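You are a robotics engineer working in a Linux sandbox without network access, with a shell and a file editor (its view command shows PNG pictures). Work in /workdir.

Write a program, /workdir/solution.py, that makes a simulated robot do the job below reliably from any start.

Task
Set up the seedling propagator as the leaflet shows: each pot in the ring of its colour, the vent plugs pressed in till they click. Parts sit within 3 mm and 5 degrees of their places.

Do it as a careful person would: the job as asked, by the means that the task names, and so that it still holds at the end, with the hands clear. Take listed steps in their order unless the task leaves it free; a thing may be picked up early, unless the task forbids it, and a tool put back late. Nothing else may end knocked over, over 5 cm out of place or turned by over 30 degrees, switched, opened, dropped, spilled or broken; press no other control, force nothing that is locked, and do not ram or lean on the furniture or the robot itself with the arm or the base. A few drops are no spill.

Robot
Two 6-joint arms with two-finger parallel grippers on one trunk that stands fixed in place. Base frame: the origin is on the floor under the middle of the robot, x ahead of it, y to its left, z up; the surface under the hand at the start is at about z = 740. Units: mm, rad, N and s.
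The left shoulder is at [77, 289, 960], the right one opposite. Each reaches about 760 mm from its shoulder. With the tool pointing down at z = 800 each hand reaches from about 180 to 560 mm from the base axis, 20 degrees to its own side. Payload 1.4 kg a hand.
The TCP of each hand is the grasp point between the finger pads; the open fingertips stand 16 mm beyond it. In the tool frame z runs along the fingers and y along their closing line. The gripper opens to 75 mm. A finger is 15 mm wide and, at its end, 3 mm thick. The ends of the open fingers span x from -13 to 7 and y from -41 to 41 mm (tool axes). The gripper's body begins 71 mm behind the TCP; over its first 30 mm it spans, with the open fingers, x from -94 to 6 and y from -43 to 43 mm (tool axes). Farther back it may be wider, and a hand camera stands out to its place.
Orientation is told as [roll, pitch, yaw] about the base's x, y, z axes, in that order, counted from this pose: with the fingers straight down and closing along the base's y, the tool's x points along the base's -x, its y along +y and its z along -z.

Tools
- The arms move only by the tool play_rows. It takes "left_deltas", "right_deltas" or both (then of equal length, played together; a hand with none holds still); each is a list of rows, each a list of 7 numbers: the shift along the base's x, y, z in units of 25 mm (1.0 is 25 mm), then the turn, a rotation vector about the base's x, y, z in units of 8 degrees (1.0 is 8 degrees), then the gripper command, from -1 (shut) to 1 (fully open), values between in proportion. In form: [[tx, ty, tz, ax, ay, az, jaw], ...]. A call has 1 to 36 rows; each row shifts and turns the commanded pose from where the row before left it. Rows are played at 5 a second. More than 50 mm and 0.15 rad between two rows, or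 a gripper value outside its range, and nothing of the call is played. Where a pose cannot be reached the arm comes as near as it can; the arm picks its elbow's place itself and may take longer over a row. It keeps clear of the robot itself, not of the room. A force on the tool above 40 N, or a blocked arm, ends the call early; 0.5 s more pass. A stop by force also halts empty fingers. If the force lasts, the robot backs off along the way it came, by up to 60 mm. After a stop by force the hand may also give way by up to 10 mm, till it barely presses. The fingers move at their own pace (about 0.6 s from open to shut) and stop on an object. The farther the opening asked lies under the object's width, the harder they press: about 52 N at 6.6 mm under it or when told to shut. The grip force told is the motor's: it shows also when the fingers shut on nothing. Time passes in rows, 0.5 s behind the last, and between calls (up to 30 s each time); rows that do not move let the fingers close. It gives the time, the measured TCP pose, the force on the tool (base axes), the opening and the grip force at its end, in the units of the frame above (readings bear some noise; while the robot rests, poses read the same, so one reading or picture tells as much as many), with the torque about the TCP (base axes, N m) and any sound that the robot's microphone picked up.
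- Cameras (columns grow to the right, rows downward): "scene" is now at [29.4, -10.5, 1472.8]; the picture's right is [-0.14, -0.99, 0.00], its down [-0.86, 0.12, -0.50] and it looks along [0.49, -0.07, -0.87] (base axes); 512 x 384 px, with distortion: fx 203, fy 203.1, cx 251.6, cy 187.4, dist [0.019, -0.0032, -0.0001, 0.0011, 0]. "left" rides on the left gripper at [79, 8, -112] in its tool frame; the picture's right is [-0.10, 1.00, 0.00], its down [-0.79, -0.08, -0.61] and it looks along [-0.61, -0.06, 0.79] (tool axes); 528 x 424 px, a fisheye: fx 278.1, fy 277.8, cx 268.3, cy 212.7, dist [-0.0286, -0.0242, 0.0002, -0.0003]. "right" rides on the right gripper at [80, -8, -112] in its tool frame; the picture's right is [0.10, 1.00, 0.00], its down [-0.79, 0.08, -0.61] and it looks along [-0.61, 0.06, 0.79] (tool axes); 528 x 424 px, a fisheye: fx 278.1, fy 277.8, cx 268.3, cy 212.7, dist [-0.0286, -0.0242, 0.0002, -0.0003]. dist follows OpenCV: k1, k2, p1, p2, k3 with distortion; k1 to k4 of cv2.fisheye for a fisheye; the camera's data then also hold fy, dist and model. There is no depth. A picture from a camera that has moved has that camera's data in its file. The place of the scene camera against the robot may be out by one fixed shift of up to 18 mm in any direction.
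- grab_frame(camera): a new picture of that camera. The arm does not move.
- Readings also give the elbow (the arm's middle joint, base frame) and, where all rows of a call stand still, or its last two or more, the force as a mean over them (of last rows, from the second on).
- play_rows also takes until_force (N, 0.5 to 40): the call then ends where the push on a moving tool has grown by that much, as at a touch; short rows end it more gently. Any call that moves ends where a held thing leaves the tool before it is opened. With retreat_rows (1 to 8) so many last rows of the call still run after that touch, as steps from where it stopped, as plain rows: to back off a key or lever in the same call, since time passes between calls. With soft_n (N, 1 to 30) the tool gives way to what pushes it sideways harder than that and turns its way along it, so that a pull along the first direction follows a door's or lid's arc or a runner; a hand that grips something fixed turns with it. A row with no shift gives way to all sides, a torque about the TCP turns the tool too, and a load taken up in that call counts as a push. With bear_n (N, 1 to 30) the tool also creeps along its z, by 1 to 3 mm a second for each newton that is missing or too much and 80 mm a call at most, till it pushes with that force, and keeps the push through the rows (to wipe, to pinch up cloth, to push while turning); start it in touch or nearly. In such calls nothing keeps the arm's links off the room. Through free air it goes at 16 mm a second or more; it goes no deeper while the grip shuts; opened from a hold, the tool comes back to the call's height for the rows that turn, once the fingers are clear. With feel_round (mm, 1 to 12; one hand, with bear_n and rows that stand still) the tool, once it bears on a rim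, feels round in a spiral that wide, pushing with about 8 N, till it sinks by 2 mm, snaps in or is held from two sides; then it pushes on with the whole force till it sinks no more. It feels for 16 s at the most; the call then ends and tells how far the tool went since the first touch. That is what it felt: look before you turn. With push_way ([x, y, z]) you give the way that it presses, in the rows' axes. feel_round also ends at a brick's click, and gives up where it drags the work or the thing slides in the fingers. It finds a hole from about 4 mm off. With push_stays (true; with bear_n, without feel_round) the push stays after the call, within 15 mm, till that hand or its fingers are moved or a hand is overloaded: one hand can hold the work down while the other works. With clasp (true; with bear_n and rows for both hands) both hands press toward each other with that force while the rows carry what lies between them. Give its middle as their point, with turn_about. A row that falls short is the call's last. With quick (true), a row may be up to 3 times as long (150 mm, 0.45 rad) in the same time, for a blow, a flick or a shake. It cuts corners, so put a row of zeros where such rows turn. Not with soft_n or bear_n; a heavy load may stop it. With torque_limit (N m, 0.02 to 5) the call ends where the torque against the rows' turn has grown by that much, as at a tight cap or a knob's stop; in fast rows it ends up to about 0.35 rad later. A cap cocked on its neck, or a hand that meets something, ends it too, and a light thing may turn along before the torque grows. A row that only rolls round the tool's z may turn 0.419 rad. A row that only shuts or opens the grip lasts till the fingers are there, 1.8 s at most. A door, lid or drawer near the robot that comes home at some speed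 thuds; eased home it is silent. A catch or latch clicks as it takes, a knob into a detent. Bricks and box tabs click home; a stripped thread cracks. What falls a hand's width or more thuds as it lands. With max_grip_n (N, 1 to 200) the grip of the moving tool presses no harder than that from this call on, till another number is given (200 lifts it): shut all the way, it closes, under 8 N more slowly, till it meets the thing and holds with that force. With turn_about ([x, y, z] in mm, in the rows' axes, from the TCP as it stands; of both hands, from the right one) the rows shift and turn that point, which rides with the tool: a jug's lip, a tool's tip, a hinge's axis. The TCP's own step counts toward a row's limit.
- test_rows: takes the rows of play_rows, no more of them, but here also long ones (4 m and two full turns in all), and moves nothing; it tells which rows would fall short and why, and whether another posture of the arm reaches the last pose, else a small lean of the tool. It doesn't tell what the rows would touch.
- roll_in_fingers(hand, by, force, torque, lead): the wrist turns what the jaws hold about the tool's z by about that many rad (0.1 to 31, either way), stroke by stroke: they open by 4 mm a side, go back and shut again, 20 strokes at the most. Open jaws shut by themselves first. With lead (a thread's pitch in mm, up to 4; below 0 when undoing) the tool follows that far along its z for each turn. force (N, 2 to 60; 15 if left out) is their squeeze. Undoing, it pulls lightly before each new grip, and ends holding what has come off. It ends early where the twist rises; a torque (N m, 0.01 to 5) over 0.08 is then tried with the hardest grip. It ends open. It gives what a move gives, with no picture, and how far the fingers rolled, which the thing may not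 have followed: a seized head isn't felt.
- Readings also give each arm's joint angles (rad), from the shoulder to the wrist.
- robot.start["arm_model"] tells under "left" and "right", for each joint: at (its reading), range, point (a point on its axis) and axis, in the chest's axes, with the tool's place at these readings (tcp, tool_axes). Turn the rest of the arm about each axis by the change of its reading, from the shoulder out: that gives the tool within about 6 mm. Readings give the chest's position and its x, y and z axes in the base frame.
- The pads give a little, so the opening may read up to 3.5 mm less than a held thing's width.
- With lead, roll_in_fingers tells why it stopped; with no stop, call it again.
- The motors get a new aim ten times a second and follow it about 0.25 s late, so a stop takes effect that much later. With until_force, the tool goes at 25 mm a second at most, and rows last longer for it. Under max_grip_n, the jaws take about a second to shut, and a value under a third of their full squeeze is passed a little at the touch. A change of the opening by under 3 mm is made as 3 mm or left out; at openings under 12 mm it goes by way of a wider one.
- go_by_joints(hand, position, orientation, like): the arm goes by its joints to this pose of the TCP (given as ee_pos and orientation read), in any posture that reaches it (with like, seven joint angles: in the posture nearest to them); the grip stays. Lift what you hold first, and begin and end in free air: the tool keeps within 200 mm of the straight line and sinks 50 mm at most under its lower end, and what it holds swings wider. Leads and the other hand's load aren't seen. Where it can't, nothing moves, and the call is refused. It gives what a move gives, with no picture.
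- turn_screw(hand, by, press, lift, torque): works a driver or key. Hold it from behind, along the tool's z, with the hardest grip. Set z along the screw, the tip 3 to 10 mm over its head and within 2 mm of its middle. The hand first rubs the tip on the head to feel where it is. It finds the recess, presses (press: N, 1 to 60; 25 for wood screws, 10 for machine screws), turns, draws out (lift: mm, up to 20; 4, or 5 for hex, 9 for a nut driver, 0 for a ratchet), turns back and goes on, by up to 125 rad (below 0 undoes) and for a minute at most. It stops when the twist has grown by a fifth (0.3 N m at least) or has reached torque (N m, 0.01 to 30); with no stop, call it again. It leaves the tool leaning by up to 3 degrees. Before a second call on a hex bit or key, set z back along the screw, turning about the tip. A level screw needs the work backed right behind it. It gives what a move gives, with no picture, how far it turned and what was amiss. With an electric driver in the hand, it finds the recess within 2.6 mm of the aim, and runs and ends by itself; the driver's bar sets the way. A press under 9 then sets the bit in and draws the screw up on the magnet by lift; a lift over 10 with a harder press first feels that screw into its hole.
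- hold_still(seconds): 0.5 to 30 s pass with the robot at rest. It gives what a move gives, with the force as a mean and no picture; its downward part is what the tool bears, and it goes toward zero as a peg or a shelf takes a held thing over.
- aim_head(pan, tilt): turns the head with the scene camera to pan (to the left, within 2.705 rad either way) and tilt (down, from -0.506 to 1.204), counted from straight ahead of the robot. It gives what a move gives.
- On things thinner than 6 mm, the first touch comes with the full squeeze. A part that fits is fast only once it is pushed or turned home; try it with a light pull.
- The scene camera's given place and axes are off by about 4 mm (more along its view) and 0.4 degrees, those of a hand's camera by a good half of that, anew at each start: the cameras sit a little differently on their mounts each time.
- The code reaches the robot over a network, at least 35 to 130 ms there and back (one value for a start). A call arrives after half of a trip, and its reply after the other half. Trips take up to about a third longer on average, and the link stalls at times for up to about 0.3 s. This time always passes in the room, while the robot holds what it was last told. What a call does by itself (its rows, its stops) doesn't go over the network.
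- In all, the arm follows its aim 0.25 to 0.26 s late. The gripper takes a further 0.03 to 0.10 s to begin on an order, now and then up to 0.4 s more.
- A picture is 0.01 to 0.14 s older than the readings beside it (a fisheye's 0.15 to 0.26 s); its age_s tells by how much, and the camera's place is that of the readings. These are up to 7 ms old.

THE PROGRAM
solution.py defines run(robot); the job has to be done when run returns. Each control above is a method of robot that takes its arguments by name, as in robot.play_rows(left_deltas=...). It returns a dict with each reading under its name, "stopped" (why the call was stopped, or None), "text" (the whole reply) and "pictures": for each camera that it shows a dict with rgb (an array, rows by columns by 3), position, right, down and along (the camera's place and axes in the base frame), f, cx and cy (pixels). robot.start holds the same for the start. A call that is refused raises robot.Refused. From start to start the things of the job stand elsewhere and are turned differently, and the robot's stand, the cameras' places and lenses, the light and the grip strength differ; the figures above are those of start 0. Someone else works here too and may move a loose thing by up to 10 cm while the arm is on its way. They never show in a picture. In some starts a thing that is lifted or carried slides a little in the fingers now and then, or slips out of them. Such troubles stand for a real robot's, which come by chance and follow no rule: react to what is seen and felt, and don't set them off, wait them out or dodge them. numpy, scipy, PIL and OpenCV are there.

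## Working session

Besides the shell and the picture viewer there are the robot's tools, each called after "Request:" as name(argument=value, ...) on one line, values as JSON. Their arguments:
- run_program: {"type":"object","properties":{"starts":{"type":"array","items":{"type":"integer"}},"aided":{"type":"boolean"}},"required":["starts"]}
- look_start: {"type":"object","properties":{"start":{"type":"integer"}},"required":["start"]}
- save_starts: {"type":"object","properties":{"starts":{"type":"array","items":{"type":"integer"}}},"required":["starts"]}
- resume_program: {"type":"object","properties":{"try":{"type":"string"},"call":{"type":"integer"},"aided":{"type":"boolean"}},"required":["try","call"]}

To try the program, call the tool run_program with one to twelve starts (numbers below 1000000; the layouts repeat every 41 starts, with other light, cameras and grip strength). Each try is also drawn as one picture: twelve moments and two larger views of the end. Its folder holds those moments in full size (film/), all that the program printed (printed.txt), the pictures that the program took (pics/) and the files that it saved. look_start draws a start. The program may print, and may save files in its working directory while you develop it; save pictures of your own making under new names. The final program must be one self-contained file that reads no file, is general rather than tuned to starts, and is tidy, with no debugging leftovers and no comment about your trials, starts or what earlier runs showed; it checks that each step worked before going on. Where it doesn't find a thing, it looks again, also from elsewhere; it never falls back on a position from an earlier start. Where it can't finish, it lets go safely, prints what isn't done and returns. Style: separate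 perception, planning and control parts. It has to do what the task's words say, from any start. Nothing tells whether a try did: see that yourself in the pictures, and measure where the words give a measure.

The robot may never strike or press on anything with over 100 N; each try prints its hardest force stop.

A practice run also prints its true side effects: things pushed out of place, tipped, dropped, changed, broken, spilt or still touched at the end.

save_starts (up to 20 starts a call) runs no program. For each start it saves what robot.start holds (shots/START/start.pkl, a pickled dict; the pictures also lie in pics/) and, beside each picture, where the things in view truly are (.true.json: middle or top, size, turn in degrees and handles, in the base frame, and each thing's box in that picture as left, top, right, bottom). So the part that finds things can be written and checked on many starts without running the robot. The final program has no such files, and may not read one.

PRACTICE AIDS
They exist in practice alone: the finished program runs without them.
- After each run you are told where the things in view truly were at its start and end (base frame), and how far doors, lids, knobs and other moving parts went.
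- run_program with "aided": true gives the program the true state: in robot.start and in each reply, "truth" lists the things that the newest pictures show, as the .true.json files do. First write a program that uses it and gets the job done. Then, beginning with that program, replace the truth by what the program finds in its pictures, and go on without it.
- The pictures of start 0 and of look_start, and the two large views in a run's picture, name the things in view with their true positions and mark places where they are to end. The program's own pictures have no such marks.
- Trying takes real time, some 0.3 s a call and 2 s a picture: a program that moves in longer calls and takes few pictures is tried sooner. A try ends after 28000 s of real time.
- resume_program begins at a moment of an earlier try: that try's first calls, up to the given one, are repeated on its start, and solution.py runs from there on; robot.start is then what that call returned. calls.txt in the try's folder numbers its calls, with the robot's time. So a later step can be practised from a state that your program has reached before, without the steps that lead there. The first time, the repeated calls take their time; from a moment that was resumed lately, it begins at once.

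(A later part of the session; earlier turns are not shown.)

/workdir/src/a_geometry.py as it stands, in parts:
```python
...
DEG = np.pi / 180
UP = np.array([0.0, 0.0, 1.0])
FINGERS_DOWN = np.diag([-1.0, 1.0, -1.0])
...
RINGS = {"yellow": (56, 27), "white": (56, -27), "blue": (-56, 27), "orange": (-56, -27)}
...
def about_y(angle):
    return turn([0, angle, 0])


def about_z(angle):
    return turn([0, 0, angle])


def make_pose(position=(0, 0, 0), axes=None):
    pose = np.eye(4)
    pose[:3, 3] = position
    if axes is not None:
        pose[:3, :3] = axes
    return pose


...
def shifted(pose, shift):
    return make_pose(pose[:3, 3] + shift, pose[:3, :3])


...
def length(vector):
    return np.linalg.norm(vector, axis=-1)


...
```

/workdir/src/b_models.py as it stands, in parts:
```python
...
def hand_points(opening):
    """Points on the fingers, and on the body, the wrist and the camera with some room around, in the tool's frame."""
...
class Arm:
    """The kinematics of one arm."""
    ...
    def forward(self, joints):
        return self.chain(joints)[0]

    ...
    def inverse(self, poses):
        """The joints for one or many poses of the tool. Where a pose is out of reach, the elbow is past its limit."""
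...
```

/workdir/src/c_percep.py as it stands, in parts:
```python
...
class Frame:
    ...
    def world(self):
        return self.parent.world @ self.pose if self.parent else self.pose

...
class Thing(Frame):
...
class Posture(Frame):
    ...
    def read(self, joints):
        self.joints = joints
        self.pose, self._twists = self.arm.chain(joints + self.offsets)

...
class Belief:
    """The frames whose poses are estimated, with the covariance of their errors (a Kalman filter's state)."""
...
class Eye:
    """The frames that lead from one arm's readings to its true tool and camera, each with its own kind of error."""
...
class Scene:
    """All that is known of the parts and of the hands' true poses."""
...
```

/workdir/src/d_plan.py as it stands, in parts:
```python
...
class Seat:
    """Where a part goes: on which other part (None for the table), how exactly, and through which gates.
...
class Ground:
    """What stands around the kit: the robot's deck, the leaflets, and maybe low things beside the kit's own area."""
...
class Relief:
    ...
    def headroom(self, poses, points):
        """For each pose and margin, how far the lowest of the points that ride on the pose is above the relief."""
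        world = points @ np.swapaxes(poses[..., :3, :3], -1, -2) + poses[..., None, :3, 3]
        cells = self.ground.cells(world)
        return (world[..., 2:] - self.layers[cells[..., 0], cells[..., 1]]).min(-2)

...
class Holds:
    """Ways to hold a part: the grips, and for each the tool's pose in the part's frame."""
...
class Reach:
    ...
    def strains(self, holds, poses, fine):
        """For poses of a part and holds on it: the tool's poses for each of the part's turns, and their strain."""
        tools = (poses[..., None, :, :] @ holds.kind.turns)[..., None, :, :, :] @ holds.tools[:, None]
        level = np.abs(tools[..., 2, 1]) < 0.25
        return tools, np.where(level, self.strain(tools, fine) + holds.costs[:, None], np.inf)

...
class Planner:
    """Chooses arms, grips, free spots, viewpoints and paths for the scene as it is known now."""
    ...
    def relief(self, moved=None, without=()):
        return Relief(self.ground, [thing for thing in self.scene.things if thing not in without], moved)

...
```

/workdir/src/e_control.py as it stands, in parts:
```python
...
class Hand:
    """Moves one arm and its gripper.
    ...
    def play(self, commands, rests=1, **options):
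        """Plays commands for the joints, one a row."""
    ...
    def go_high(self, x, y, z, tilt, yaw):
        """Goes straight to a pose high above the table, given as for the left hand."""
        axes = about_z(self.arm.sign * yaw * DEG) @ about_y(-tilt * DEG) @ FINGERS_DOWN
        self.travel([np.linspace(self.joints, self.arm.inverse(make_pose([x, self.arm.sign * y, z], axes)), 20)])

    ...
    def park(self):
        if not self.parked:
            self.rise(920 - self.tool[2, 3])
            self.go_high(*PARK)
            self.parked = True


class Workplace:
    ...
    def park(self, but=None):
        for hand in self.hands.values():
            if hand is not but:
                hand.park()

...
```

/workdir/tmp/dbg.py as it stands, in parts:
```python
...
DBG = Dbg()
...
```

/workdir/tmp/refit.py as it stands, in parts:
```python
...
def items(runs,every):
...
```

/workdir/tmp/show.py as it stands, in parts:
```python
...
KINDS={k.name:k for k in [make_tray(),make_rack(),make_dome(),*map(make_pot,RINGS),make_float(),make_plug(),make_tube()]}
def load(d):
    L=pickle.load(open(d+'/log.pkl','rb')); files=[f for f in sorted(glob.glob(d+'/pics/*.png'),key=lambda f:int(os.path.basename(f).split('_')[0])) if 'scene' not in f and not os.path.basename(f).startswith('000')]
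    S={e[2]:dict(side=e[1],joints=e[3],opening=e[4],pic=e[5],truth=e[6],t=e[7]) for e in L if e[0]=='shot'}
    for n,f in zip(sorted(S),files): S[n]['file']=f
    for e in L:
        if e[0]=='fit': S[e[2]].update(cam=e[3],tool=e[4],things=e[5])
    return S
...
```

```bash
cd /workdir && cat tmp/dev.py | head -40; cat tmp/show.py | head -50; python - <<'E'
import pickle,numpy as np
np.set_printoptions(precision=1,suppress=True,linewidth=200)
L=pickle.load(open('runs/023_start12/log.pkl','rb'))
for e in L:
    if e[0]=='fit' and e[2] in (84,85,86):
        tool=e[4]
        for n,w,*r in e[5]:
            if n=='yellow pot': print(e[2],np.linalg.inv(w)@tool)
E
```

```text
import os,glob,pickle,json,sys,time
for _f in sorted(glob.glob(os.environ.get('SRC','/workdir/src')+'/[a-z]_*.py')): exec(compile(open(_f).read(),_f,'exec'))
sys.path.insert(0,'/workdir/tmp'); from mont import mont
np.set_printoptions(precision=2,suppress=True,linewidth=170)
LAY=pickle.load(open('/workdir/tmp/layouts.pkl','rb'))
NAMES={'green water tray':'tray','grey pot rack':'rack','clear dome':'dome','black gauge tube':'tube','orange float':'float','red vent plug':'plug',**{c+' seedling pot':c+' pot' for c in RINGS}}
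def truth(s): return [(NAMES[t['name']],make_pose([*t['centre'][:2],740],about_z(t['yaw']*DEG))) for t in LAY[s%41] if t['name'] in NAMES]
def cam_of(p): return make_pose(p['position'],turn(turn_vector(np.array([p['right'],p['down'],p['along']],float).T)))
def tool_of(r,s): return make_pose(r[s+'_ee_pos'],Rotation.from_euler('xyz',r[s+'_orientation']).as_matrix()@FINGERS_DOWN)
def dots(rgb,uvs,scale=2,box=None):
    im=cv2.resize(rgb.astype(np.uint8)[...,::-1],None,fx=scale,fy=scale,interpolation=cv2.INTER_CUBIC)
    for uv,col in uvs:
        for u in uv:
            if np.all(np.abs(u)<2000): cv2.circle(im,tuple(np.round(((u+0.5)*scale-0.5)*16).astype(int)),10,col,-1,cv2.LINE_AA,4)
    if box is not None: im=im[max(0,int(box[1]*scale)):int(box[3]*scale),max(0,int(box[0]*scale)):int(box[2]*scale)]
    return im
# usage: show.py rundir scale cols n[:name[:half]] ...   overlays of fitted models on the n-th shot (name prefixed by ! = no dots)
exec(open('/workdir/tmp/dev.py').read())
KINDS={k.name:k for k in [make_tray(),make_rack(),make_dome(),*map(make_pot,RINGS),make_float(),make_plug(),make_tube()]}
def load(d):
    L=pickle.load(open(d+'/log.pkl','rb')); files=[f for f in sorted(glob.glob(d+'/pics/*.png'),key=lambda f:int(os.path.basename(f).split('_')[0])) if 'scene' not in f and not os.path.basename(f).startswith('000')]
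    S={e[2]:dict(side=e[1],joints=e[3],opening=e[4],pic=e[5],truth=e[6],t=e[7]) for e in L if e[0]=='shot'}
    for n,f in zip(sorted(S),files): S[n]['file']=f
    for e in L:
        if e[0]=='fit': S[e[2]].update(cam=e[3],tool=e[4],things=e[5])
    return S
def view_of(s):
    p=dict(s['pic']); p['rgb']=cv2.imread(s['file'])[...,::-1]; return View(p,s.get('cam',cam_of(p)))
if __name__=='__main__':
    d=sys.argv[1]; S=load(d if '/' in d else 'runs/'+d); sc=float(sys.argv[2]); ims=[]
    for a in sys.argv[4:]:
        a=a.split(':'); s=S[int(a[0])]; v=view_of(s); uv=[]; box=None; plain=len(a)>1 and a[1].startswith('!')
        for name,T,c,m,f,_ in s.get('things',[]):
            P=KINDS[name].edges(carry(inverse(T),s['cam'][:3,3]),0.02)[0]; px=v.pixels(carry(inverse(s['cam'])@T,P))
            if c and not plain: uv.append((px,(0,0,255) if m>0.42 else (255,0,255)))
            if len(a)>1 and name.startswith(a[1].strip('!')) and c:
                ctr=v.pixels(carry(inverse(s['cam'])@T,KINDS[name].hull.centre)); h=float(a[2]) if len(a)>2 else 150
                if box is None or c>cbest: box=(ctr[0]-h,ctr[1]-h*0.8,ctr[0]+h,ctr[1]+h*0.8); cbest=c
        k=sc*150/(float(a[2]) if len(a)>2 else 150) if box else sc
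        im=dots(v.rgb,uv,k,box); cv2.putText(im,a[0],(4,16),0,0.55,(0,255,255),2); ims.append(im)
    mont(ims,int(sys.argv[3]))
84 [[-0.7 -0.5  0.5 -4.3]
 [-0.4  0.9  0.3 -4.2]
 [-0.6  0.  -0.8 51.4]
 [ 0.   0.   0.   1. ]]
85 [[-0.7 -0.5  0.5 -7.1]
 [-0.4  0.9  0.3 -4. ]
 [-0.6  0.  -0.8 38.2]
 [ 0.   0.   0.   1. ]]
86 [[-0.7 -0.5  0.5 -7.2]
 [-0.4  0.9  0.3 -4.2]
 [-0.6  0.  -0.8 38.3]
 [ 0.   0.   0.   1. ]]
```

```bash
cd /workdir && export OMP_NUM_THREADS=1 OPENBLAS_NUM_THREADS=1 && cat > tmp/asheld.py <<'E'
__name__='x'
exec(open('/workdir/tmp/show.py').read())
import types
def scene_of(S,n):
    s=S[n]; things=[Thing(KINDS[name],pose=T) for name,T,*_ in s['things']]
    sc=Scene(things); sc.lost.clear(); eyes=[]
    for side in('left','right'):
        eyes.append(Eye(Arm(side),inverse(s['tool'])@s['cam'],sc.belief))
    pl=Planner(sc,eyes,[]); first=S[min(k for k in S if 'things' in S[k])]
    pl.ground=Ground([Thing(KINDS[name],pose=T) for name,T,*_ in first['things']],[])
    return sc,pl,eyes,{t.kind.name:t for t in things}
if 'asheld' in sys.argv[0]:
    S=load('runs/023_start12'); sc,pl,eyes,T=scene_of(S,86)
    pot=T['yellow pot']; seat=Seat(T['rack'],make_pose([*RINGS['yellow'],0]))
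    hold=Holds(pot.kind,[(pot.kind.grips[0],inverse(pot.world)@S[86]['tool'])])
    R=pl.reaches[eyes[1]]; tools,costs=R.strains(hold,seat.world,True); rel=pl.relief(pot)
    print(costs); print(rel.headroom(tools[0],hand_points(52)).T)
    print({n:t.world[:3,3] for n,t in T.items()})
E
python tmp/asheld.py
```

```text
[[2.05 2.   1.97 1.93 1.91 1.9  1.91 1.93 1.96 2.   2.04 2.09 7.04  inf  inf  inf  inf  inf  inf  inf  inf  inf  inf 3.46]]
[[-27.41 -19.13  -9.21  -1.01  -1.02  -1.02  -8.91 -18.71 -27.04 -21.77 -17.5  -13.23  -1.24  -0.99  -0.98  -0.97  -0.96  -0.95  -0.95  -0.94  -0.94 -13.54 -17.82
  -22.09]
 [-34.15 -27.42  -9.21  -1.01  -1.13  -1.14  -8.91 -27.03 -33.79 -33.8  -21.78 -17.51  -5.45  -1.23  -0.98  -0.97  -0.96  -0.95  -0.95  -0.94  -8.39 -18.95 -22.08
  -34.14]
 [-43.42 -34.16 -19.14 -10.8  -10.79  -8.9  -18.77 -33.82 -46.45 -46.46 -46.47 -42.2  -26.34  -8.8   -1.22  -0.97  -0.96  -0.95  -0.95  -8.52 -33.08 -42.5  -46.77
  -46.78]
 [-46.79 -43.43 -34.17 -20.7  -20.69 -18.76 -33.82 -46.44 -46.47 -46.48 -46.49 -46.5  -42.21 -32.79  -8.79  -8.53  -8.54 -10.15 -13.53 -38.21 -42.49 -46.76 -46.77
  -46.78]]
{'tray': array([ 405.79, -200.05,  740.01]), 'rack': array([ 406.5 , -201.22,  743.74]), 'dome': array([466.93,  82.29, 739.99]), 'yellow pot': array([ 670.24, -482.37,  759.97]), 'blue pot': array([ 283.88, -362.07,  740.  ]), 'orange pot': array([ 396.34, -138.61,  743.85]), 'float': array([ 408.34, -200.44,  747.71]), 'plug': array([ 266.54, -116.25,  740.  ]), 'white pot': array([ 366.67, -249.11,  743.69]), 'tube': array([ 407.81, -200.64,  743.74])}
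```

```bash
cd /workdir && export OMP_NUM_THREADS=1 OPENBLAS_NUM_THREADS=1 && cat > tmp/plays.py <<'E'
# plays between shots: RUN a b
__name__='x'
exec(open('/workdir/tmp/show.py').read())
L=pickle.load(open('runs/'+sys.argv[1]+'/log.pkl','rb')); a,b=map(int,sys.argv[2:4]); n=0
for e in L:
    if e[0]=='shot': n=e[2]
    if a<=n<=b:
        if e[0]=='play':
            A=Arm(e[1]); c=e[2][-1] if len(e[2]) else None
            print(f'{e[7]:.1f} rows',len(e[2]),'read',A.forward(e[3])[:3,3].round(1),'cmd',None if c is None else A.forward(c)[:3,3].round(1),'lag',None if c is None else ((c-e[3])*1000).round(),'q',e[3].round(2),'F',e[5],e[6])
        if e[0]=='fit': print('   FIT',n,'tool',e[4][:3,3].round(1))
E
python tmp/plays.py 023_start12 82 86; python tmp/show.py 023_start12 1.0 3 83:yellow 84:yellow 85:yellow
```

```text
   FIT 82 tool [ 658.  -473.5  859. ]
474.9 rows 6 read [ 669.2 -486.   832.2] cmd [ 665.4 -488.1  818.6] lag [ -2.   3.  42. -33.  10.  -4.] q [-0.3   1.2   0.65  0.6   1.57  0.03] F [0.4 0.9 1.2] 59.7
   FIT 83 tool [ 667.  -481.   815.7]
477.6 rows 5 read [ 661.  -482.9  781.3] cmd [ 664.2 -484.8  790.5] lag [  2. -14.  -0.  -5.  12.  -5.] q [-0.3   1.23  0.79  0.46  1.57  0.03] F [ 2.   0.3 -0.5] 59.7
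479.0 rows 3 read [ 667.2 -485.8  807.3] cmd [ 673.2 -489.   827.1] lag [  1. -22. -18.   3.  11.  -2.] q [-0.3   1.18  0.78  0.47  1.57  0.03] F [-0.3 -0.7 -1. ] 59.7
   FIT 84 tool [ 664.2 -481.2  791.4]
481.4 rows 3 read [ 670.8 -486.3  809. ] cmd [ 670.3 -485.2  800.9] lag [  5.  28. -30.  19.  13.   2.] q [-0.3   1.2   0.76  0.48  1.58  0.03] F [-2.4 -0.4  0.1] 59.7
483.2 rows 2 read [ 671.3 -485.6  805. ] cmd [ 669.8 -485.   798.2] lag [ 3. 15. -8.  6. 11. -5.] q [-0.3   1.22  0.72  0.5   1.58  0.03] F [-3.4  2.1  0.1] 59.7
485.1 rows 2 read [ 668.  -485.6  796.3] cmd [ 670.7 -485.   804.1] lag [  3. -11.  -3.  -0.   3.  -0.] q [-0.3   1.23  0.74  0.49  1.58  0.03] F [ 1.6 -0.7 -0.1] 59.7
486.9 rows 2 read [ 670.9 -485.5  807. ] cmd [ 672.1 -485.4  808.8] lag [  4.   5. -16.  10.  11.  -0.] q [-0.3   1.22  0.72  0.51  1.58  0.03] F [-2.   0.4 -1.4] 59.7
488.8 rows 2 read [ 670.3 -484.9  803.9] cmd [ 670.8 -485.   804.5] lag [  1.  -9.  19. -18.   3.  -0.] q [-0.3   1.22  0.72  0.51  1.58  0.03] F [ 1.9 -1.  -0.2] 59.7
490.6 rows 0 read [ 666.7 -483.8  795.2] cmd None lag None q [-0.3   1.22  0.75  0.49  1.58  0.03] F [-2.5  0.6 -0.3] 41.0
   FIT 85 tool [ 663.7 -479.2  779.5]
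492.9 rows 3 read [ 665.4 -484.8  814.2] cmd [ 670.5 -485.7  832.1] lag [  3. -27.  -1.  -6.   7.  -0.] q [-0.3   1.2   0.71  0.56  1.58  0.03] F [ 1.   0.3 -1.1] 41.0
   FIT 86 tool [ 662.7 -480.1  798.4]
494.6 rows 0 read [ 665.4 -484.8  814.2] cmd None lag None q [-0.3   1.2   0.71  0.56  1.58  0.03] F [ 0.2 -0.2 -1.1] 41.0
501.0 rows 23 read [ 628.7 -485.5  824.9] cmd [ 630.9 -484.4  837.4] lag [  7. -21.   1.   4.  17.   6.] q [-0.24  1.09  0.86  0.66  2.01  0.77] F [ 2.6 -0.7 -1. ] 41.0
```

View /workdir/tmp/m.png

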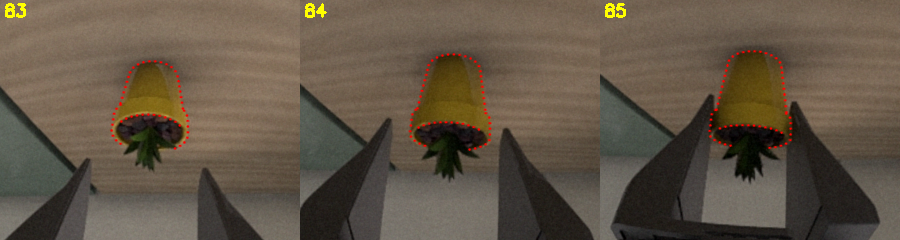

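```bash
cd /workdir && export OMP_NUM_THREADS=1 OPENBLAS_NUM_THREADS=1 && ls runs | tr '\n' ' ' && cat > tmp/osc.py <<'E'
exec(open('/workdir/tmp/dev.py').read())
rows=[];lags=[]
for d in sorted(glob.glob('runs/01[5-9]*')+glob.glob('runs/02[0-9]*')):
    try: L=pickle.load(open(d+'/log.pkl','rb'))
    except Exception: continue
    last={}
    for e in L:
        if e[0]!='play': continue
        A=Arm(e[1])
        if len(e[2])==0 and e[1] in last and abs(last[e[1]][5][2])<3:
            rows.append((e[3][2],length(A.forward(e[3])[:3,3]-A.forward(last[e[1]][3])[:3,3]),abs(e[3][2]-last[e[1]][3][2])*1000,e[3][1]))
        if len(e[2]) and abs(e[5][2])<3: lags.append((e[3][2],*(e[2][-1]-e[3])*1000,e[3][1]))
        last[e[1]]=e
rows=np.array(rows); lags=np.array(lags)
for a,b in zip([.4,.6,.7,.8,.9,1,1.2,1.5,2],[.6,.7,.8,.9,1,1.2,1.5,2,3]):
    r=rows[(rows[:,0]>=a)&(rows[:,0]<b)]; l=lags[(lags[:,0]>=a)&(lags[:,0]<b)]
    print(a,b,len(r),np.percentile(r[:,1],[50,90]) if len(r) else '',np.percentile(r[:,2],[50,90]) if len(r) else '',len(l),l[:,1:7].std(0).round(0))
l=lags[lags[:,0]<1.1]
for a in np.arange(0.2,1.5,0.15):
    m=l[(l[:,7]>=a)&(l[:,7]<a+0.15)]
    if len(m): print('shoulder',round(a,2),len(m),m[:,0].mean().round(2),m[:,1:7].std(0).round(0))
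E
python tmp/osc.py
```

```text
002_start1 004_start3 005_start3 006_start3 007_start3 007_start44 008_start3 009_start3 010_start0 010_start12 010_start15 010_start17 010_start26 010_start5 011_start11 011_start24 011_start3 012_start11 012_start24 012_start3 013_start24 014_start11 015_start24 016_start11 016_start17 016_start26 016_start3 017_start1 017_start10 017_start15 017_start17 017_start21 017_start26 017_start4 017_start5 018_start12 018_start13 018_start14 018_start15 018_start17 018_start22 018_start23 018_start26 018_start28 018_start29 018_start5 018_start8 019_start12 019_start14 020_start12 020_start14 021_start14 022_start1 022_start12 022_start14 022_start15 022_start17 022_start22 022_start25 022_start26 022_start28 022_start5 023_start1 023_start12 023_start14 023_start17 023_start22 023_start26 023_start28 023_start5 0.4 0.6 10 [1.37 1.98] [ 3.5 11.6] 452 [ 18.  25.  42.  41.  74. 176.]
0.6 0.7 15 [0.74 2.08] [0.  6.6] 478 [ 6. 28. 40. 35. 11. 28.]
0.7 0.8 44 [0.93 4.23] [ 2.  11.7] 843 [ 7. 24. 35. 19.  8. 13.]
0.8 0.9 80 [1.01 2.45] [1.5 7. ] 1015 [13. 19. 26. 17. 11. 36.]
0.9 1 64 [0.83 2.32] [2. 7.] 782 [ 8. 16. 20. 15.  8.  5.]
1 1.2 75 [0.84 1.87] [1.   5.59] 927 [ 4. 14. 17. 15.  7.  6.]
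1.2 1.5 90 [0.78 1.72] [0. 5.] 1512 [13. 23. 26. 18. 24. 49.]
1.5 2 166 [0.58 1.85] [0. 4.] 2904 [ 7. 16. 18. 23. 12. 30.]
2 3 109 [0.65 2.  ] [0.39 6.03] 896 [11. 12. 17. 20. 13. 43.]
shoulder 0.5 70 1.03 [2. 4. 7. 6. 3. 4.]
shoulder 0.65 34 1.04 [ 4. 25. 41. 29.  8.  7.]
shoulder 0.8 585 0.93 [10. 21. 26. 18.  8.  9.]
shoulder 0.95 1570 0.87 [11. 20. 27. 23. 24. 69.]
shoulder 1.1 1605 0.74 [ 6. 21. 33. 23. 15. 21.]
shoulder 1.25 356 0.54 [ 18.  29.  47.  36.  65. 147.]
shoulder 1.4 33 0.55 [ 2. 30. 50. 32.  5.  5.]
```

```bash
cd /workdir && cat build.py && cat > tmp/exp_osc.py <<'E'
def run(robot):
    h=Hand(robot,'right',Belief()); h.park(); out=open('osc.txt','w')
    def rd(tag):
        T=h.arm.forward(h.joints); C=h.arm.forward(h.command)
        print(tag,round(DBG.t,1),(T[:3,3]-C[:3,3]).round(1),((h.joints-h.command)*1000).round()[1:4],file=out,flush=True)
    for r,tilt,z in((620,35,900),(645,35,900),(662,35,900)):
        h.go_high(*(np.array([60,300])+r*np.array([np.cos(.3),np.sin(.3)])),z,tilt,17)
        print('POSE',r,h.command.round(2).tolist(),file=out)
        for k in range(4): rd('a'); h.play([],rests=1)
        for dz in(-25,8):
            T=h.arm.forward(h.command); h.play([h.arm.inverse(shifted(T,dz*k/3*UP)) for k in(1,2,3)])
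            for k in range(7): rd(dz); h.play([],rests=1)
E
python build.py tmp/exp_osc.py && python - <<'E'
exec(open('/workdir/tmp/dev.py').read())
A=Arm('right')
for r in(620,645,662):
    x,y=np.array([60,300])+r*np.array([np.cos(.3),np.sin(.3)])
    print(A.inverse(make_pose([x,-y,900],about_z(-17*DEG)@about_y(-35*DEG)@FINGERS_DOWN)))
E
```

```text
import glob,sys
src=''.join(open(f).read() for f in sorted(glob.glob('/workdir/src/[a-z]_*.py')))
if len(sys.argv)>1 and sys.argv[1]=='final':
    src=''.join(l for l in src.splitlines(True) if not l.rstrip().endswith('# dbg'))
else:
    src+=open('/workdir/tmp/dbg.py').read()
    for f in sys.argv[1:]: src+=open(f).read()
compile(src,'solution.py','exec'); open('/workdir/solution.py','w').write(src); print(len(src.splitlines()),'lines')
2090 lines
[-0.3   1.43 -0.11  1.21  1.57 -0.  ]
[-0.3   2.09 -1.45  1.89  1.57 -0.  ]
[-0.3   2.17 -1.61  1.97  1.57 -0.  ]
```

```bash
cd /workdir && python - <<'E'
exec(open('/workdir/tmp/dev.py').read())
A=Arm('right')
for z in (850,):
  for r in(570,590,600,610,620):
    x,y=np.array([60,300])+r*np.array([np.cos(.3),np.sin(.3)])
    print(z,r,A.inverse(make_pose([x,-y,z],about_z(-17*DEG)@about_y(-35*DEG)@FINGERS_DOWN)))
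E
sed -i 's/((620,35,900),(645,35,900),(662,35,900))/((585,35,860),(605,35,860),(615,35,860))/' tmp/exp_osc.py; python build.py tmp/exp_osc.py; python - <<'E'
import pickle
L=pickle.load(open('/workdir/tmp/layouts.pkl','rb'))
for s in range(30):
    print(s,end=' ') if all((t['centre'][0]-630)**2+(t['centre'][1]+480)**2>200**2 for t in L[s]) else None
E
```

```text
850 570 [-0.3   0.87  1.17  0.49  1.57 -0.  ]
850 590 [-0.3   0.98  0.98  0.58  1.57 -0.  ]
850 600 [-0.3   1.03  0.87  0.63  1.57 -0.  ]
850 610 [-0.3   1.11  0.73  0.7   1.57 -0.  ]
850 620 [-0.3   1.21  0.53  0.79  1.57 -0.  ]
2090 lines
7 10 11 14 15 21 22 23 25 
```

Request:
run_program(starts=[7], aided=true)

```text
start 7: the program ran to its end; ended at 70 s after 64 calls; force stops 0; side effects: none; picture: runs/024_start7/film.png
truly, at the start (base frame, mm): green water tray middle [493.0, -18.0, 757.0], turned -177.0 degrees; grey pot rack middle [492.0, -309.0, 762.0], turned 72.0 degrees; clear dome middle [524.0, 206.0, 790.0], turned 26.0 degrees; orange seedling pot middle [280.0, -309.0, 774.0], turned 28.0 degrees; white seedling pot middle [317.0, -203.0, 773.0], turned -17.0 degrees; blue seedling pot middle [307.0, -400.0, 774.0], turned -63.0 degrees; yellow seedling pot middle [296.0, -64.0, 773.0], turned 37.0 degrees; black gauge tube middle [246.0, -205.0, 762.0], turned 24.0 degrees; orange float middle [347.0, 142.0, 773.0], turned 101.0 degrees; red vent plug middle [316.0, 227.0, 750.0], turned -131.0 degrees; red vent plug middle [281.0, 6.0, 750.0], turned -34.0 degrees; sealed seedling dish middle [345.0, 370.0, 748.0], turned 90.0 degrees; moss brick middle [465.0, 370.0, 748.0], turned -2.0 degrees; white seedling box right front ear middle [317.0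, 463.0, 741.0], turned to -0.0 degrees (shut 90.0, open 0.0); white seedling box right side middle [406.0, 463.0, 741.0], turned to 0.0 degrees (shut 90.0, open 0.0); white seedling box right back ear middle [493.0, 463.0, 741.0], turned to 0.0 degrees (shut 90.0, open 0.0)
truly, at the end (base frame, mm): green water tray middle [493.0, -18.0, 757.0], turned -177.0 degrees; grey pot rack middle [492.0, -309.0, 762.0], turned 72.0 degrees; clear dome middle [524.0, 206.0, 790.0], turned 26.0 degrees; orange seedling pot middle [280.0, -309.0, 774.0], turned 28.0 degrees; white seedling pot middle [317.0, -203.0, 773.0], turned -17.0 degrees; blue seedling pot middle [307.0, -400.0, 774.0], turned -63.0 degrees; yellow seedling pot middle [296.0, -64.0, 773.0], turned 37.0 degrees; black gauge tube middle [246.0, -205.0, 762.0], turned 24.0 degrees; orange float middle [347.0, 142.0, 773.0], turned 101.0 degrees; red vent plug middle [316.0, 227.0, 750.0], turned -131.0 degrees; red vent plug middle [281.0, 6.0, 750.0], turned -34.0 degrees; black tap knob middle [600.0, -770.0, 762.0], turned -90.0 degrees; sealed seedling dish middle [345.0, 370.0, 748.0], turned 90.0 degrees; green filter cap middle [530.0, -770.0, 778.0], turned -90.0 degrees; fitting block middle [565.0, -805.0, 749.0], turned -90.0 degrees; moss brick middle [465.0, 370.0, 748.0], turned -2.0 degrees
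truly, parts that move: white seedling box right front ear turns from 90 (shut) to 0 (open) degrees: -0 at the start, -0 to -0 on the way, -0 at the end; white seedling box right side turns from 90 (shut) to 0 (open) degrees: 0 at the start, 0 to 0 on the way, 0 at the end; white seedling box right back ear turns from 90 (shut) to 0 (open) degrees: 0 at the start, 0 to 0 on the way, 0 at the end
```

```bash
cd /workdir && cat runs/024_start7/osc.txt
```

```text
POSE 585 [-0.3, 0.96, 0.99, 0.58, 1.56, 0.0]
a 12.4 [-1.6 -1.4  4.4] [-9. -2. 12.]
a 13.2 [-1.4 -1.1  4.9] [-10.  -2.  12.]
a 13.9 [-1.4 -1.1  4.9] [-10.  -2.  12.]
a 14.7 [-1.4 -1.1  4.9] [-10.  -2.  12.]
-25 16.9 [-0.1 -1.5  9.1] [-16.  -5.  13.]
-25 17.7 [-0.1 -1.5  9.1] [-16.  -5.  13.]
-25 18.4 [-0.1 -1.5  9.1] [-16.  -5.  13.]
-25 19.2 [-0.1 -1.5  9.1] [-16.  -5.  13.]
-25 20.0 [-0.1 -1.5  9.1] [-16.  -5.  13.]
-25 20.8 [-0.1 -1.5  9.1] [-16.  -5.  13.]
-25 21.5 [-0.1 -1.5  9.1] [-16.  -5.  13.]
8 23.7 [-0.7 -1.3  0.8] [-7. 11. -8.]
8 24.4 [-0.7 -1.3  0.8] [-7. 11. -8.]
8 25.3 [-0.7 -1.3  0.8] [-7. 11. -8.]
8 26.1 [-0.7 -1.3  0.8] [-7. 11. -8.]
8 26.8 [-0.7 -1.3  0.8] [-7. 11. -8.]
8 27.6 [-0.7 -1.3  0.8] [-7. 11. -8.]
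8 28.4 [-0.2 -1.5  1.5] [-7.  9. -8.]
POSE 605 [-0.3, 1.08, 0.76, 0.7, 1.57, 0.0]
a 32.7 [0.7 1.1 7.3] [-16.   5.   1.]
a 33.5 [0.7 1.1 7.3] [-16.   5.   1.]
a 34.3 [1.1 1.  8. ] [-16.   3.   1.]
a 35.0 [0.9 1.  6.8] [-14.   3.   1.]
-25 37.2 [ 1.8  0.8 10. ] [-12. -13.  15.]
-25 38.0 [ 1.8  0.8 10. ] [-12. -13.  15.]
-25 38.8 [ 1.8  0.8 10. ] [-12. -13.  15.]
-25 39.5 [ 1.8  0.8 10. ] [-12. -13.  15.]
-25 40.3 [ 1.8  0.8 10. ] [-12. -13.  15.]
-25 41.1 [ 1.8  0.8 10. ] [-12. -13.  15.]
-25 41.9 [1.6 0.8 9.4] [-11. -13.  15.]
8 44.0 [0.  1.3 0.8] [-3.  2.  1.]
8 44.8 [0.  1.3 0.8] [-3.  2.  1.]
8 45.6 [0.  1.3 0.8] [-3.  2.  1.]
8 46.4 [0.5 1.2 1.5] [-3.  0.  1.]
8 47.2 [0.5 1.2 1.5] [-3.  0.  1.]
8 47.9 [0.5 1.2 1.5] [-3.  0.  1.]
8 48.7 [0.5 1.2 1.5] [-3.  0.  1.]
POSE 615 [-0.3, 1.17, 0.59, 0.78, 1.58, -0.0]
a 53.0 [0.  0.2 5.8] [-14.   8.  -0.]
a 53.7 [0.  0.2 5.8] [-14.   8.  -0.]
a 54.5 [0.  0.2 5.8] [-14.   8.  -0.]
a 55.3 [0.  0.2 5.8] [-14.   8.  -0.]
-25 57.5 [ 0.5 -1.2 11.8] [-24.   5.   4.]
-25 58.2 [ 0.3 -1.1 11.4] [-24.   6.   4.]
-25 59.0 [ 0.3 -1.1 11.4] [-24.   6.   4.]
-25 59.9 [ 0.3 -1.1 11.4] [-24.   6.   4.]
-25 60.7 [ 0.3 -1.1 11.4] [-24.   6.   4.]
-25 61.4 [ 0.3 -1.1 11.4] [-24.   6.   4.]
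-25 62.2 [ 0.3 -1.1 11.4] [-24.   6.   4.]
8 64.3 [-0.1  0.3  3. ] [-14.  18. -10.]
8 65.1 [-0.1  0.3  3. ] [-14.  18. -10.]
8 65.9 [-0.1  0.3  3. ] [-14.  18. -10.]
8 66.9 [-0.1  0.3  3. ] [-14.  18. -10.]
8 67.6 [-0.1  0.3  3. ] [-14.  18. -10.]
8 68.4 [0.3 0.1 3.7] [-14.  16. -10.]
8 69.2 [0.3 0.1 3.7] [-14.  16. -10.]
```

```bash
cd /workdir && export OMP_NUM_THREADS=1 OPENBLAS_NUM_THREADS=1 && grep -n -A45 "754.* MOVE" runs/023_start22/dbg.txt | cut -c1-150; python tmp/plays.py 023_start22 127 131 | cut -c1-190; python tmp/show.py 023_start22 1.0 3 127:plug 128:plug 129:plug 139:plug 140:plug 141:plug
```

```text
   FIT 127 tool [658.6 -27.1 858.9]
778.1 rows 8 read [668.7 -21.6 769. ] cmd [671.7 -17.2 765.2] lag [  2.  56. -98.  39.  -9.  -2.] q [ 0.41  1.37  0.61  0.35  1.48 -0.07] F [-2.8 -1.4  0.2] 45.8
780.1 rows 3 read [669.  -23.4 765.1] cmd [668.6 -22.7 759.2] lag [ -1.  34. -51.  27.  -8.  -1.] q [ 0.41  1.4   0.57  0.38  1.48 -0.07] F [-1.6  0.7  0.2] 45.8
782.2 rows 3 read [671.8 -20.1 774.2] cmd [677.7 -15.1 790.4] lag [  1.   9. -67.  31.  -8.   1.] q [ 0.41  1.38  0.58  0.36  1.48 -0.07] F [ 0.5 -0.4 -0.5] 45.8
   FIT 128 tool [668.9 -20.9 779.4]
784.5 rows 3 read [671.  -22.4 755.8] cmd [671.6 -22.3 746.6] lag [  0.  54. -81.  41.   3.   6.] q [ 0.41  1.4   0.61  0.31  1.48 -0.07] F [-0.4  0.2  0.6] 45.8
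786.3 rows 2 read [668.  -22.  750.7] cmd [672.2 -18.2 755.8] lag [  3.  37. -95.  53.   1.  -1.] q [ 0.41  1.4   0.65  0.29  1.48 -0.07] F [ 0.5  0.  -0.8] 45.8
788.3 rows 3 read [667.5 -23.1 749.7] cmd [666.3 -22.6 741.5] lag [ -0.  43. -65.  39.  -5.   1.] q [ 0.41  1.42  0.6   0.34  1.47 -0.07] F [ 0.   0.  -0.5] 45.8
790.3 rows 3 read [667.7 -20.3 750.6] cmd [675.7 -16.2 769.5] lag [  1.   5. -70.  35.   4.   7.] q [ 0.41  1.42  0.6   0.33  1.48 -0.07] F [ 0.5  0.3 -0.5] 45.8
792.4 rows 3 read [669.1 -23.4 754.2] cmd [675.4 -21.3 768.3] lag [  0.  16. -81.  49.   4.  -1.] q [ 0.41  1.4   0.61  0.32  1.48 -0.07] F [ 0.7  1.2 -0.8] 45.8
794.2 rows 2 read [668.4 -20.  752.7] cmd [671.7 -18.6 755.3] lag [  1.  32. -76.  43.   4.  -1.] q [ 0.41  1.4   0.63  0.3   1.48 -0.07] F [-2.5 -0.8  0.5] 45.8
   FIT 129 tool [665.3 -20.6 758.1]
795.8 rows 0 read [668.4 -20.  752.7] cmd None lag None q [ 0.41  1.4   0.63  0.3   1.48 -0.07] F [-1.4 -1.2 -0.2] 45.8
   FIT 130 tool [667.  -19.9 757.9]
797.9 rows 2 read [666.5 -23.4 752. ] cmd [668.2 -22.8 753.5] lag [ -2.  28. -66.  43.  -7.   8.] q [ 0.41  1.4   0.62  0.33  1.47 -0.07] F [-0.3 -0.6  0.2] 45.8
799.7 rows 2 read [664.9 -22.6 749.3] cmd [670.6 -20.8 761.3] lag [ -2.   8. -55.  32.  -1.   8.] q [ 0.41  1.39  0.65  0.31  1.47 -0.07] F [1.7 0.7 0.8] 45.8
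801.7 rows 3 read [668.6 -23.  754.1] cmd [675.  -20.8 768.3] lag [ -1.   2. -47.  23.  -1.   3.] q [ 0.41  1.4   0.62  0.32  1.47 -0.06] F [-0.5 -0.4  0. ] 45.8
803.5 rows 2 read [667.  -21.8 754.2] cmd [668.8 -18.9 757.1] lag [  1.  22. -56.  32.  -7.   1.] q [ 0.41  1.4   0.61  0.33  1.47 -0.07] F [-1.5 -0.7 -0.3] 45.8
805.4 rows 2 read [668.6 -23.1 755.1] cmd [673.1 -21.  759.5] lag [ -2.  28. -70.  32.  -7.   6.] q [ 0.41  1.4   0.62  0.32  1.47 -0.07] F [ 0.1  0.1 -0.6] 45.8
807.2 rows 2 read [666.3 -20.6 754.4] cmd [669.1 -19.  757.3] lag [ -1.  30. -75.  45.  -7.  -1.] q [ 0.41  1.39  0.63  0.32  1.47 -0.07] F [ 0.9  0.1 -0.8] 45.8
808.2 rows 0 read [666.3 -20.6 754.4] cmd None lag None q [ 0.41  1.39  0.63  0.32  1.47 -0.07] F [ 0.9  0.4 -0.3] 45.8
812.9 rows 16 read [643.8 -32.9 902.6] cmd [646.2 -29.9 918.5] lag [  3.  15. -82.  50.   0.   5.] q [ 0.41  1.08  0.65  0.63  1.47 -0.07] F [ 1.1 -0.3 -0.8] 45.8
820.4 rows 29 read [ 228.6 -430.4 1006. ] cmd [ 226.3 -429.3 1006.8] lag [ 2.  2. -2. 13.  5.  1.] q [-0.55 -0.07  1.79  1.43  1.57 -0.55] F [-0.3  0.1  0.4] 45.8
827.1 rows 28 read [556.8  49.7 875. ] cmd [561.   43.3 871.4] lag [  4.  23. -17. -18.  -8.   5.] q [ 0.45  0.7   1.44  0.28  1.51 -0.05] F [-1.3  0.4 -0.1] 75.0
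   FIT 131 tool [560.9  48.8 877.6]
830.6 rows 6 read [557.1  49.7 917.8] cmd [560.5  46.5 930.2] lag [  1.  -7. -27.  12.  -3.   3.] q [ 0.45  0.65  1.34  0.41  1.51 -0.05] F [-0.2  0.8 -1. ] 75.0
836.6 rows 25 read [ 231.2  430.  1005.2] cmd [ 229.5  430.5 1003.9] lag [-1.  1.  6.  1.  6. -3.] q [-0.55 -0.09  1.81  1.41  1.57 -0.55] F [ 0.4 -1.4 -0.5] 75.0
844.3 rows 30 read [657.3 -26.1 848.4] cmd [660.1 -23.  842.1] lag [  3.  44. -62.  20.   3.   6.] q [0.46 1.2  0.65 0.51 1.71 0.13] F [-1.8 -1.6  0.2] 45.8
```

View /workdir/tmp/m.png

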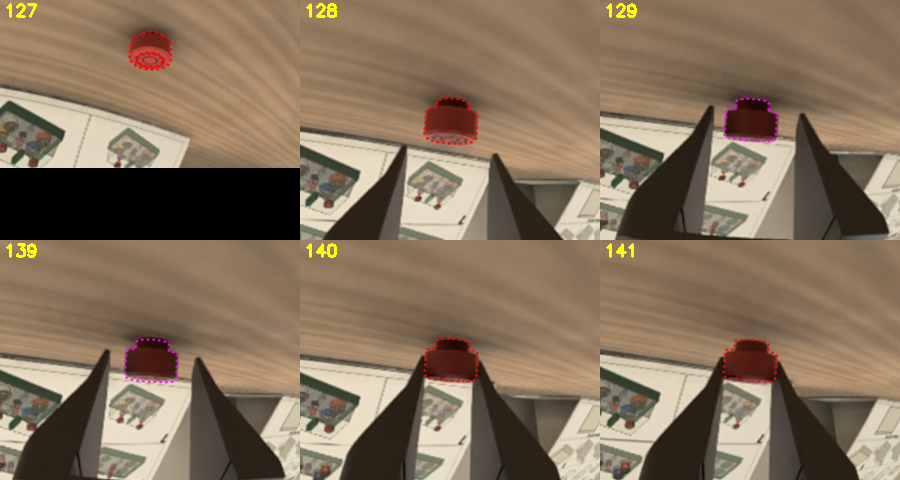

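```bash
cd /workdir && export OMP_NUM_THREADS=1 OPENBLAS_NUM_THREADS=1 && awk '$1>753' runs/023_start22/dbg.txt | cut -c1-130 | head -50; python - <<'E'
exec(open('/workdir/tmp/dev.py').read())
# elbow reached vs elbow asked
P=[]
for d in sorted(glob.glob('runs/01[5-9]*')+glob.glob('runs/02[0-9]*')):
    try: L=pickle.load(open(d+'/log.pkl','rb'))
    except Exception: continue
    for e in L:
        if e[0]=='play' and len(e[2]) and abs(e[5][2])<3 and e[2][-1][2]<0.8:
            A=Arm(e[1]); P.append((e[2][-1][2],e[3][2],e[3][1],*(A.forward(e[3])-A.forward(e[2][-1]))[:3,3]))
P=np.array(P)
for a in np.arange(0.4,0.8,0.04):
    m=P[(P[:,0]>=a)&(P[:,0]<a+.04)]
    if len(m): print(round(a+.02,2),len(m),np.percentile(m[:,1],[10,50,90]),np.percentile(m[:,1]-m[:,0],[10,50,90]).round(3).tolist())
E
```

```text
 753.8   #126 m7 plug 104/0.94 e[ 5.   0.2 -0.4]t0.5/0 dome 303/0.74 e[ 5.1 -1.  -0.1]y-0.6t0.4/0
 753.8 released [ 0.3 -0.4  0.5][ 0.1 -0.  -0. ] fault 0.77
 753.8 DONE plug
 753.8 MOVE plug right w 28 tilt 50 cost 8.88 from [674. -20. 740.] to [ 553. -286.  740.] cpu 88
 774.8   #127 m4 plug 85/0.91 e[4.6 1.8 0. ]t0.0/0
 782.2   #128 m3 plug 55/0.67 e[4.1 1.9 0. ]t0.0/0
 794.2   #129 m6 plug 55/0.38 e[4.1 1.9 0. ]t0.0/0
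 795.8 AGAIN
 795.8   #130 m1 plug 58/0.51 e[3.9 1.7 0. ]t0.0/0
 807.2 grasp miss [ 5.2 -0.7  6.3][ 0.5 -1.1 -0.2]
 807.2 closed 45.8 28
 808.2 MISHAP the fingers missed the plug
 808.2 SEARCH plug
 827.1   #131 m10 plug 27/0.91 e[3.1 0.9 0. ]t0.0/0
 827.1 MOVE plug right w 28 tilt 50 cost 10.2 from [674. -19. 740.] to [ 553. -286.  740.] cpu 90
 844.3   #132 m3 plug 84/0.84 e[4.4 1.3 0. ]t0.0/0
 857.7   #133 m6 plug 53/0.41 e[4.4 1.3 0. ]t0.0/0
 859.4 AGAIN
 859.4   #134 m1 plug 51/0.30 e[4.4 1.3 0. ]t0.0/0
 859.4 MISHAP the plug is not where it was
 859.4 SEARCH plug
 878.2   #135 m3 plug 27/0.96 e[3.4 0.8 0. ]t0.0/0
 878.2 MOVE plug right w 28 tilt 50 cost 12.3 from [674. -19. 740.] to [ 553. -286.  740.] cpu 92
 895.1   #136 m3 plug 85/0.91 e[3.8 1.4 0. ]t0.0/0
 906.5   #137 m5 plug 56/0.70 e[3.8 0.5 0. ]t0.0/0
 918.3   #138 m6 plug 55/0.26 e[3.8 0.5 0. ]t0.0/0
 920.0 AGAIN
 920.0   #139 m1 plug 54/0.32 e[3.8 0.5 0. ]t0.0/0
 931.1 grasp miss [2.1 2.  3.7][ 0.  -0.2  0.1]
 932.3 closed 26.2 28
 932.3   #140 m7 plug 39/0.42 e[ 4.3 -1.1 -0.5]t1.2/0
 934.5   #141 m1 plug 39/0.59 e[ 3.   0.1 -1.2]t5.2/2
 934.5    refit 42/0.63/t7 39/0.68/t7 False
 934.5 seating [0.25, 0.95, 1.49, 0.41, 2.45, 1.14]
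 934.5 MISHAP the plug cannot be put down as it is held
 940.3    lower 4.33 [0.  0.  2.6][0. 0. 0.] [-0.1  0.   0.2]
 942.1    lower 0.83 [0.  0.  1.3][0. 0. 0.] [-2.2 -0.1  0.5]
 944.0    lower -2.67 [0.  0.  1.6][0. 0. 0.] [1.8 0.6 2.1]
 945.8    lower -4 [0.  0.  2.6][0. 0. 0.] [-0.1  0.4  1.2]
 959.1 END cpu 95 pics 141
0.42 108 [0.36 0.44 0.5 ] [-0.055, 0.024, 0.076]
0.46 50 [0.41 0.46 0.52] [-0.052, -0.002, 0.051]
0.5 67 [0.48 0.52 0.58] [-0.019, 0.011, 0.07]
0.54 124 [0.52 0.56 0.61] [-0.025, 0.016, 0.07]
0.58 117 [0.55 0.59 0.63] [-0.028, 0.008, 0.045]
0.62 175 [0.6  0.62 0.65] [-0.019, 0.005, 0.032]
0.66 152 [0.63 0.66 0.7 ] [-0.026, 0.001, 0.027]
0.7 232 [0.67 0.7  0.73] [-0.022, 0.003, 0.028]
0.74 312 [0.71 0.74 0.77] [-0.025, 0.0, 0.023]
0.78 416 [0.76 0.78 0.8 ] [-0.018, 0.001, 0.021]
```

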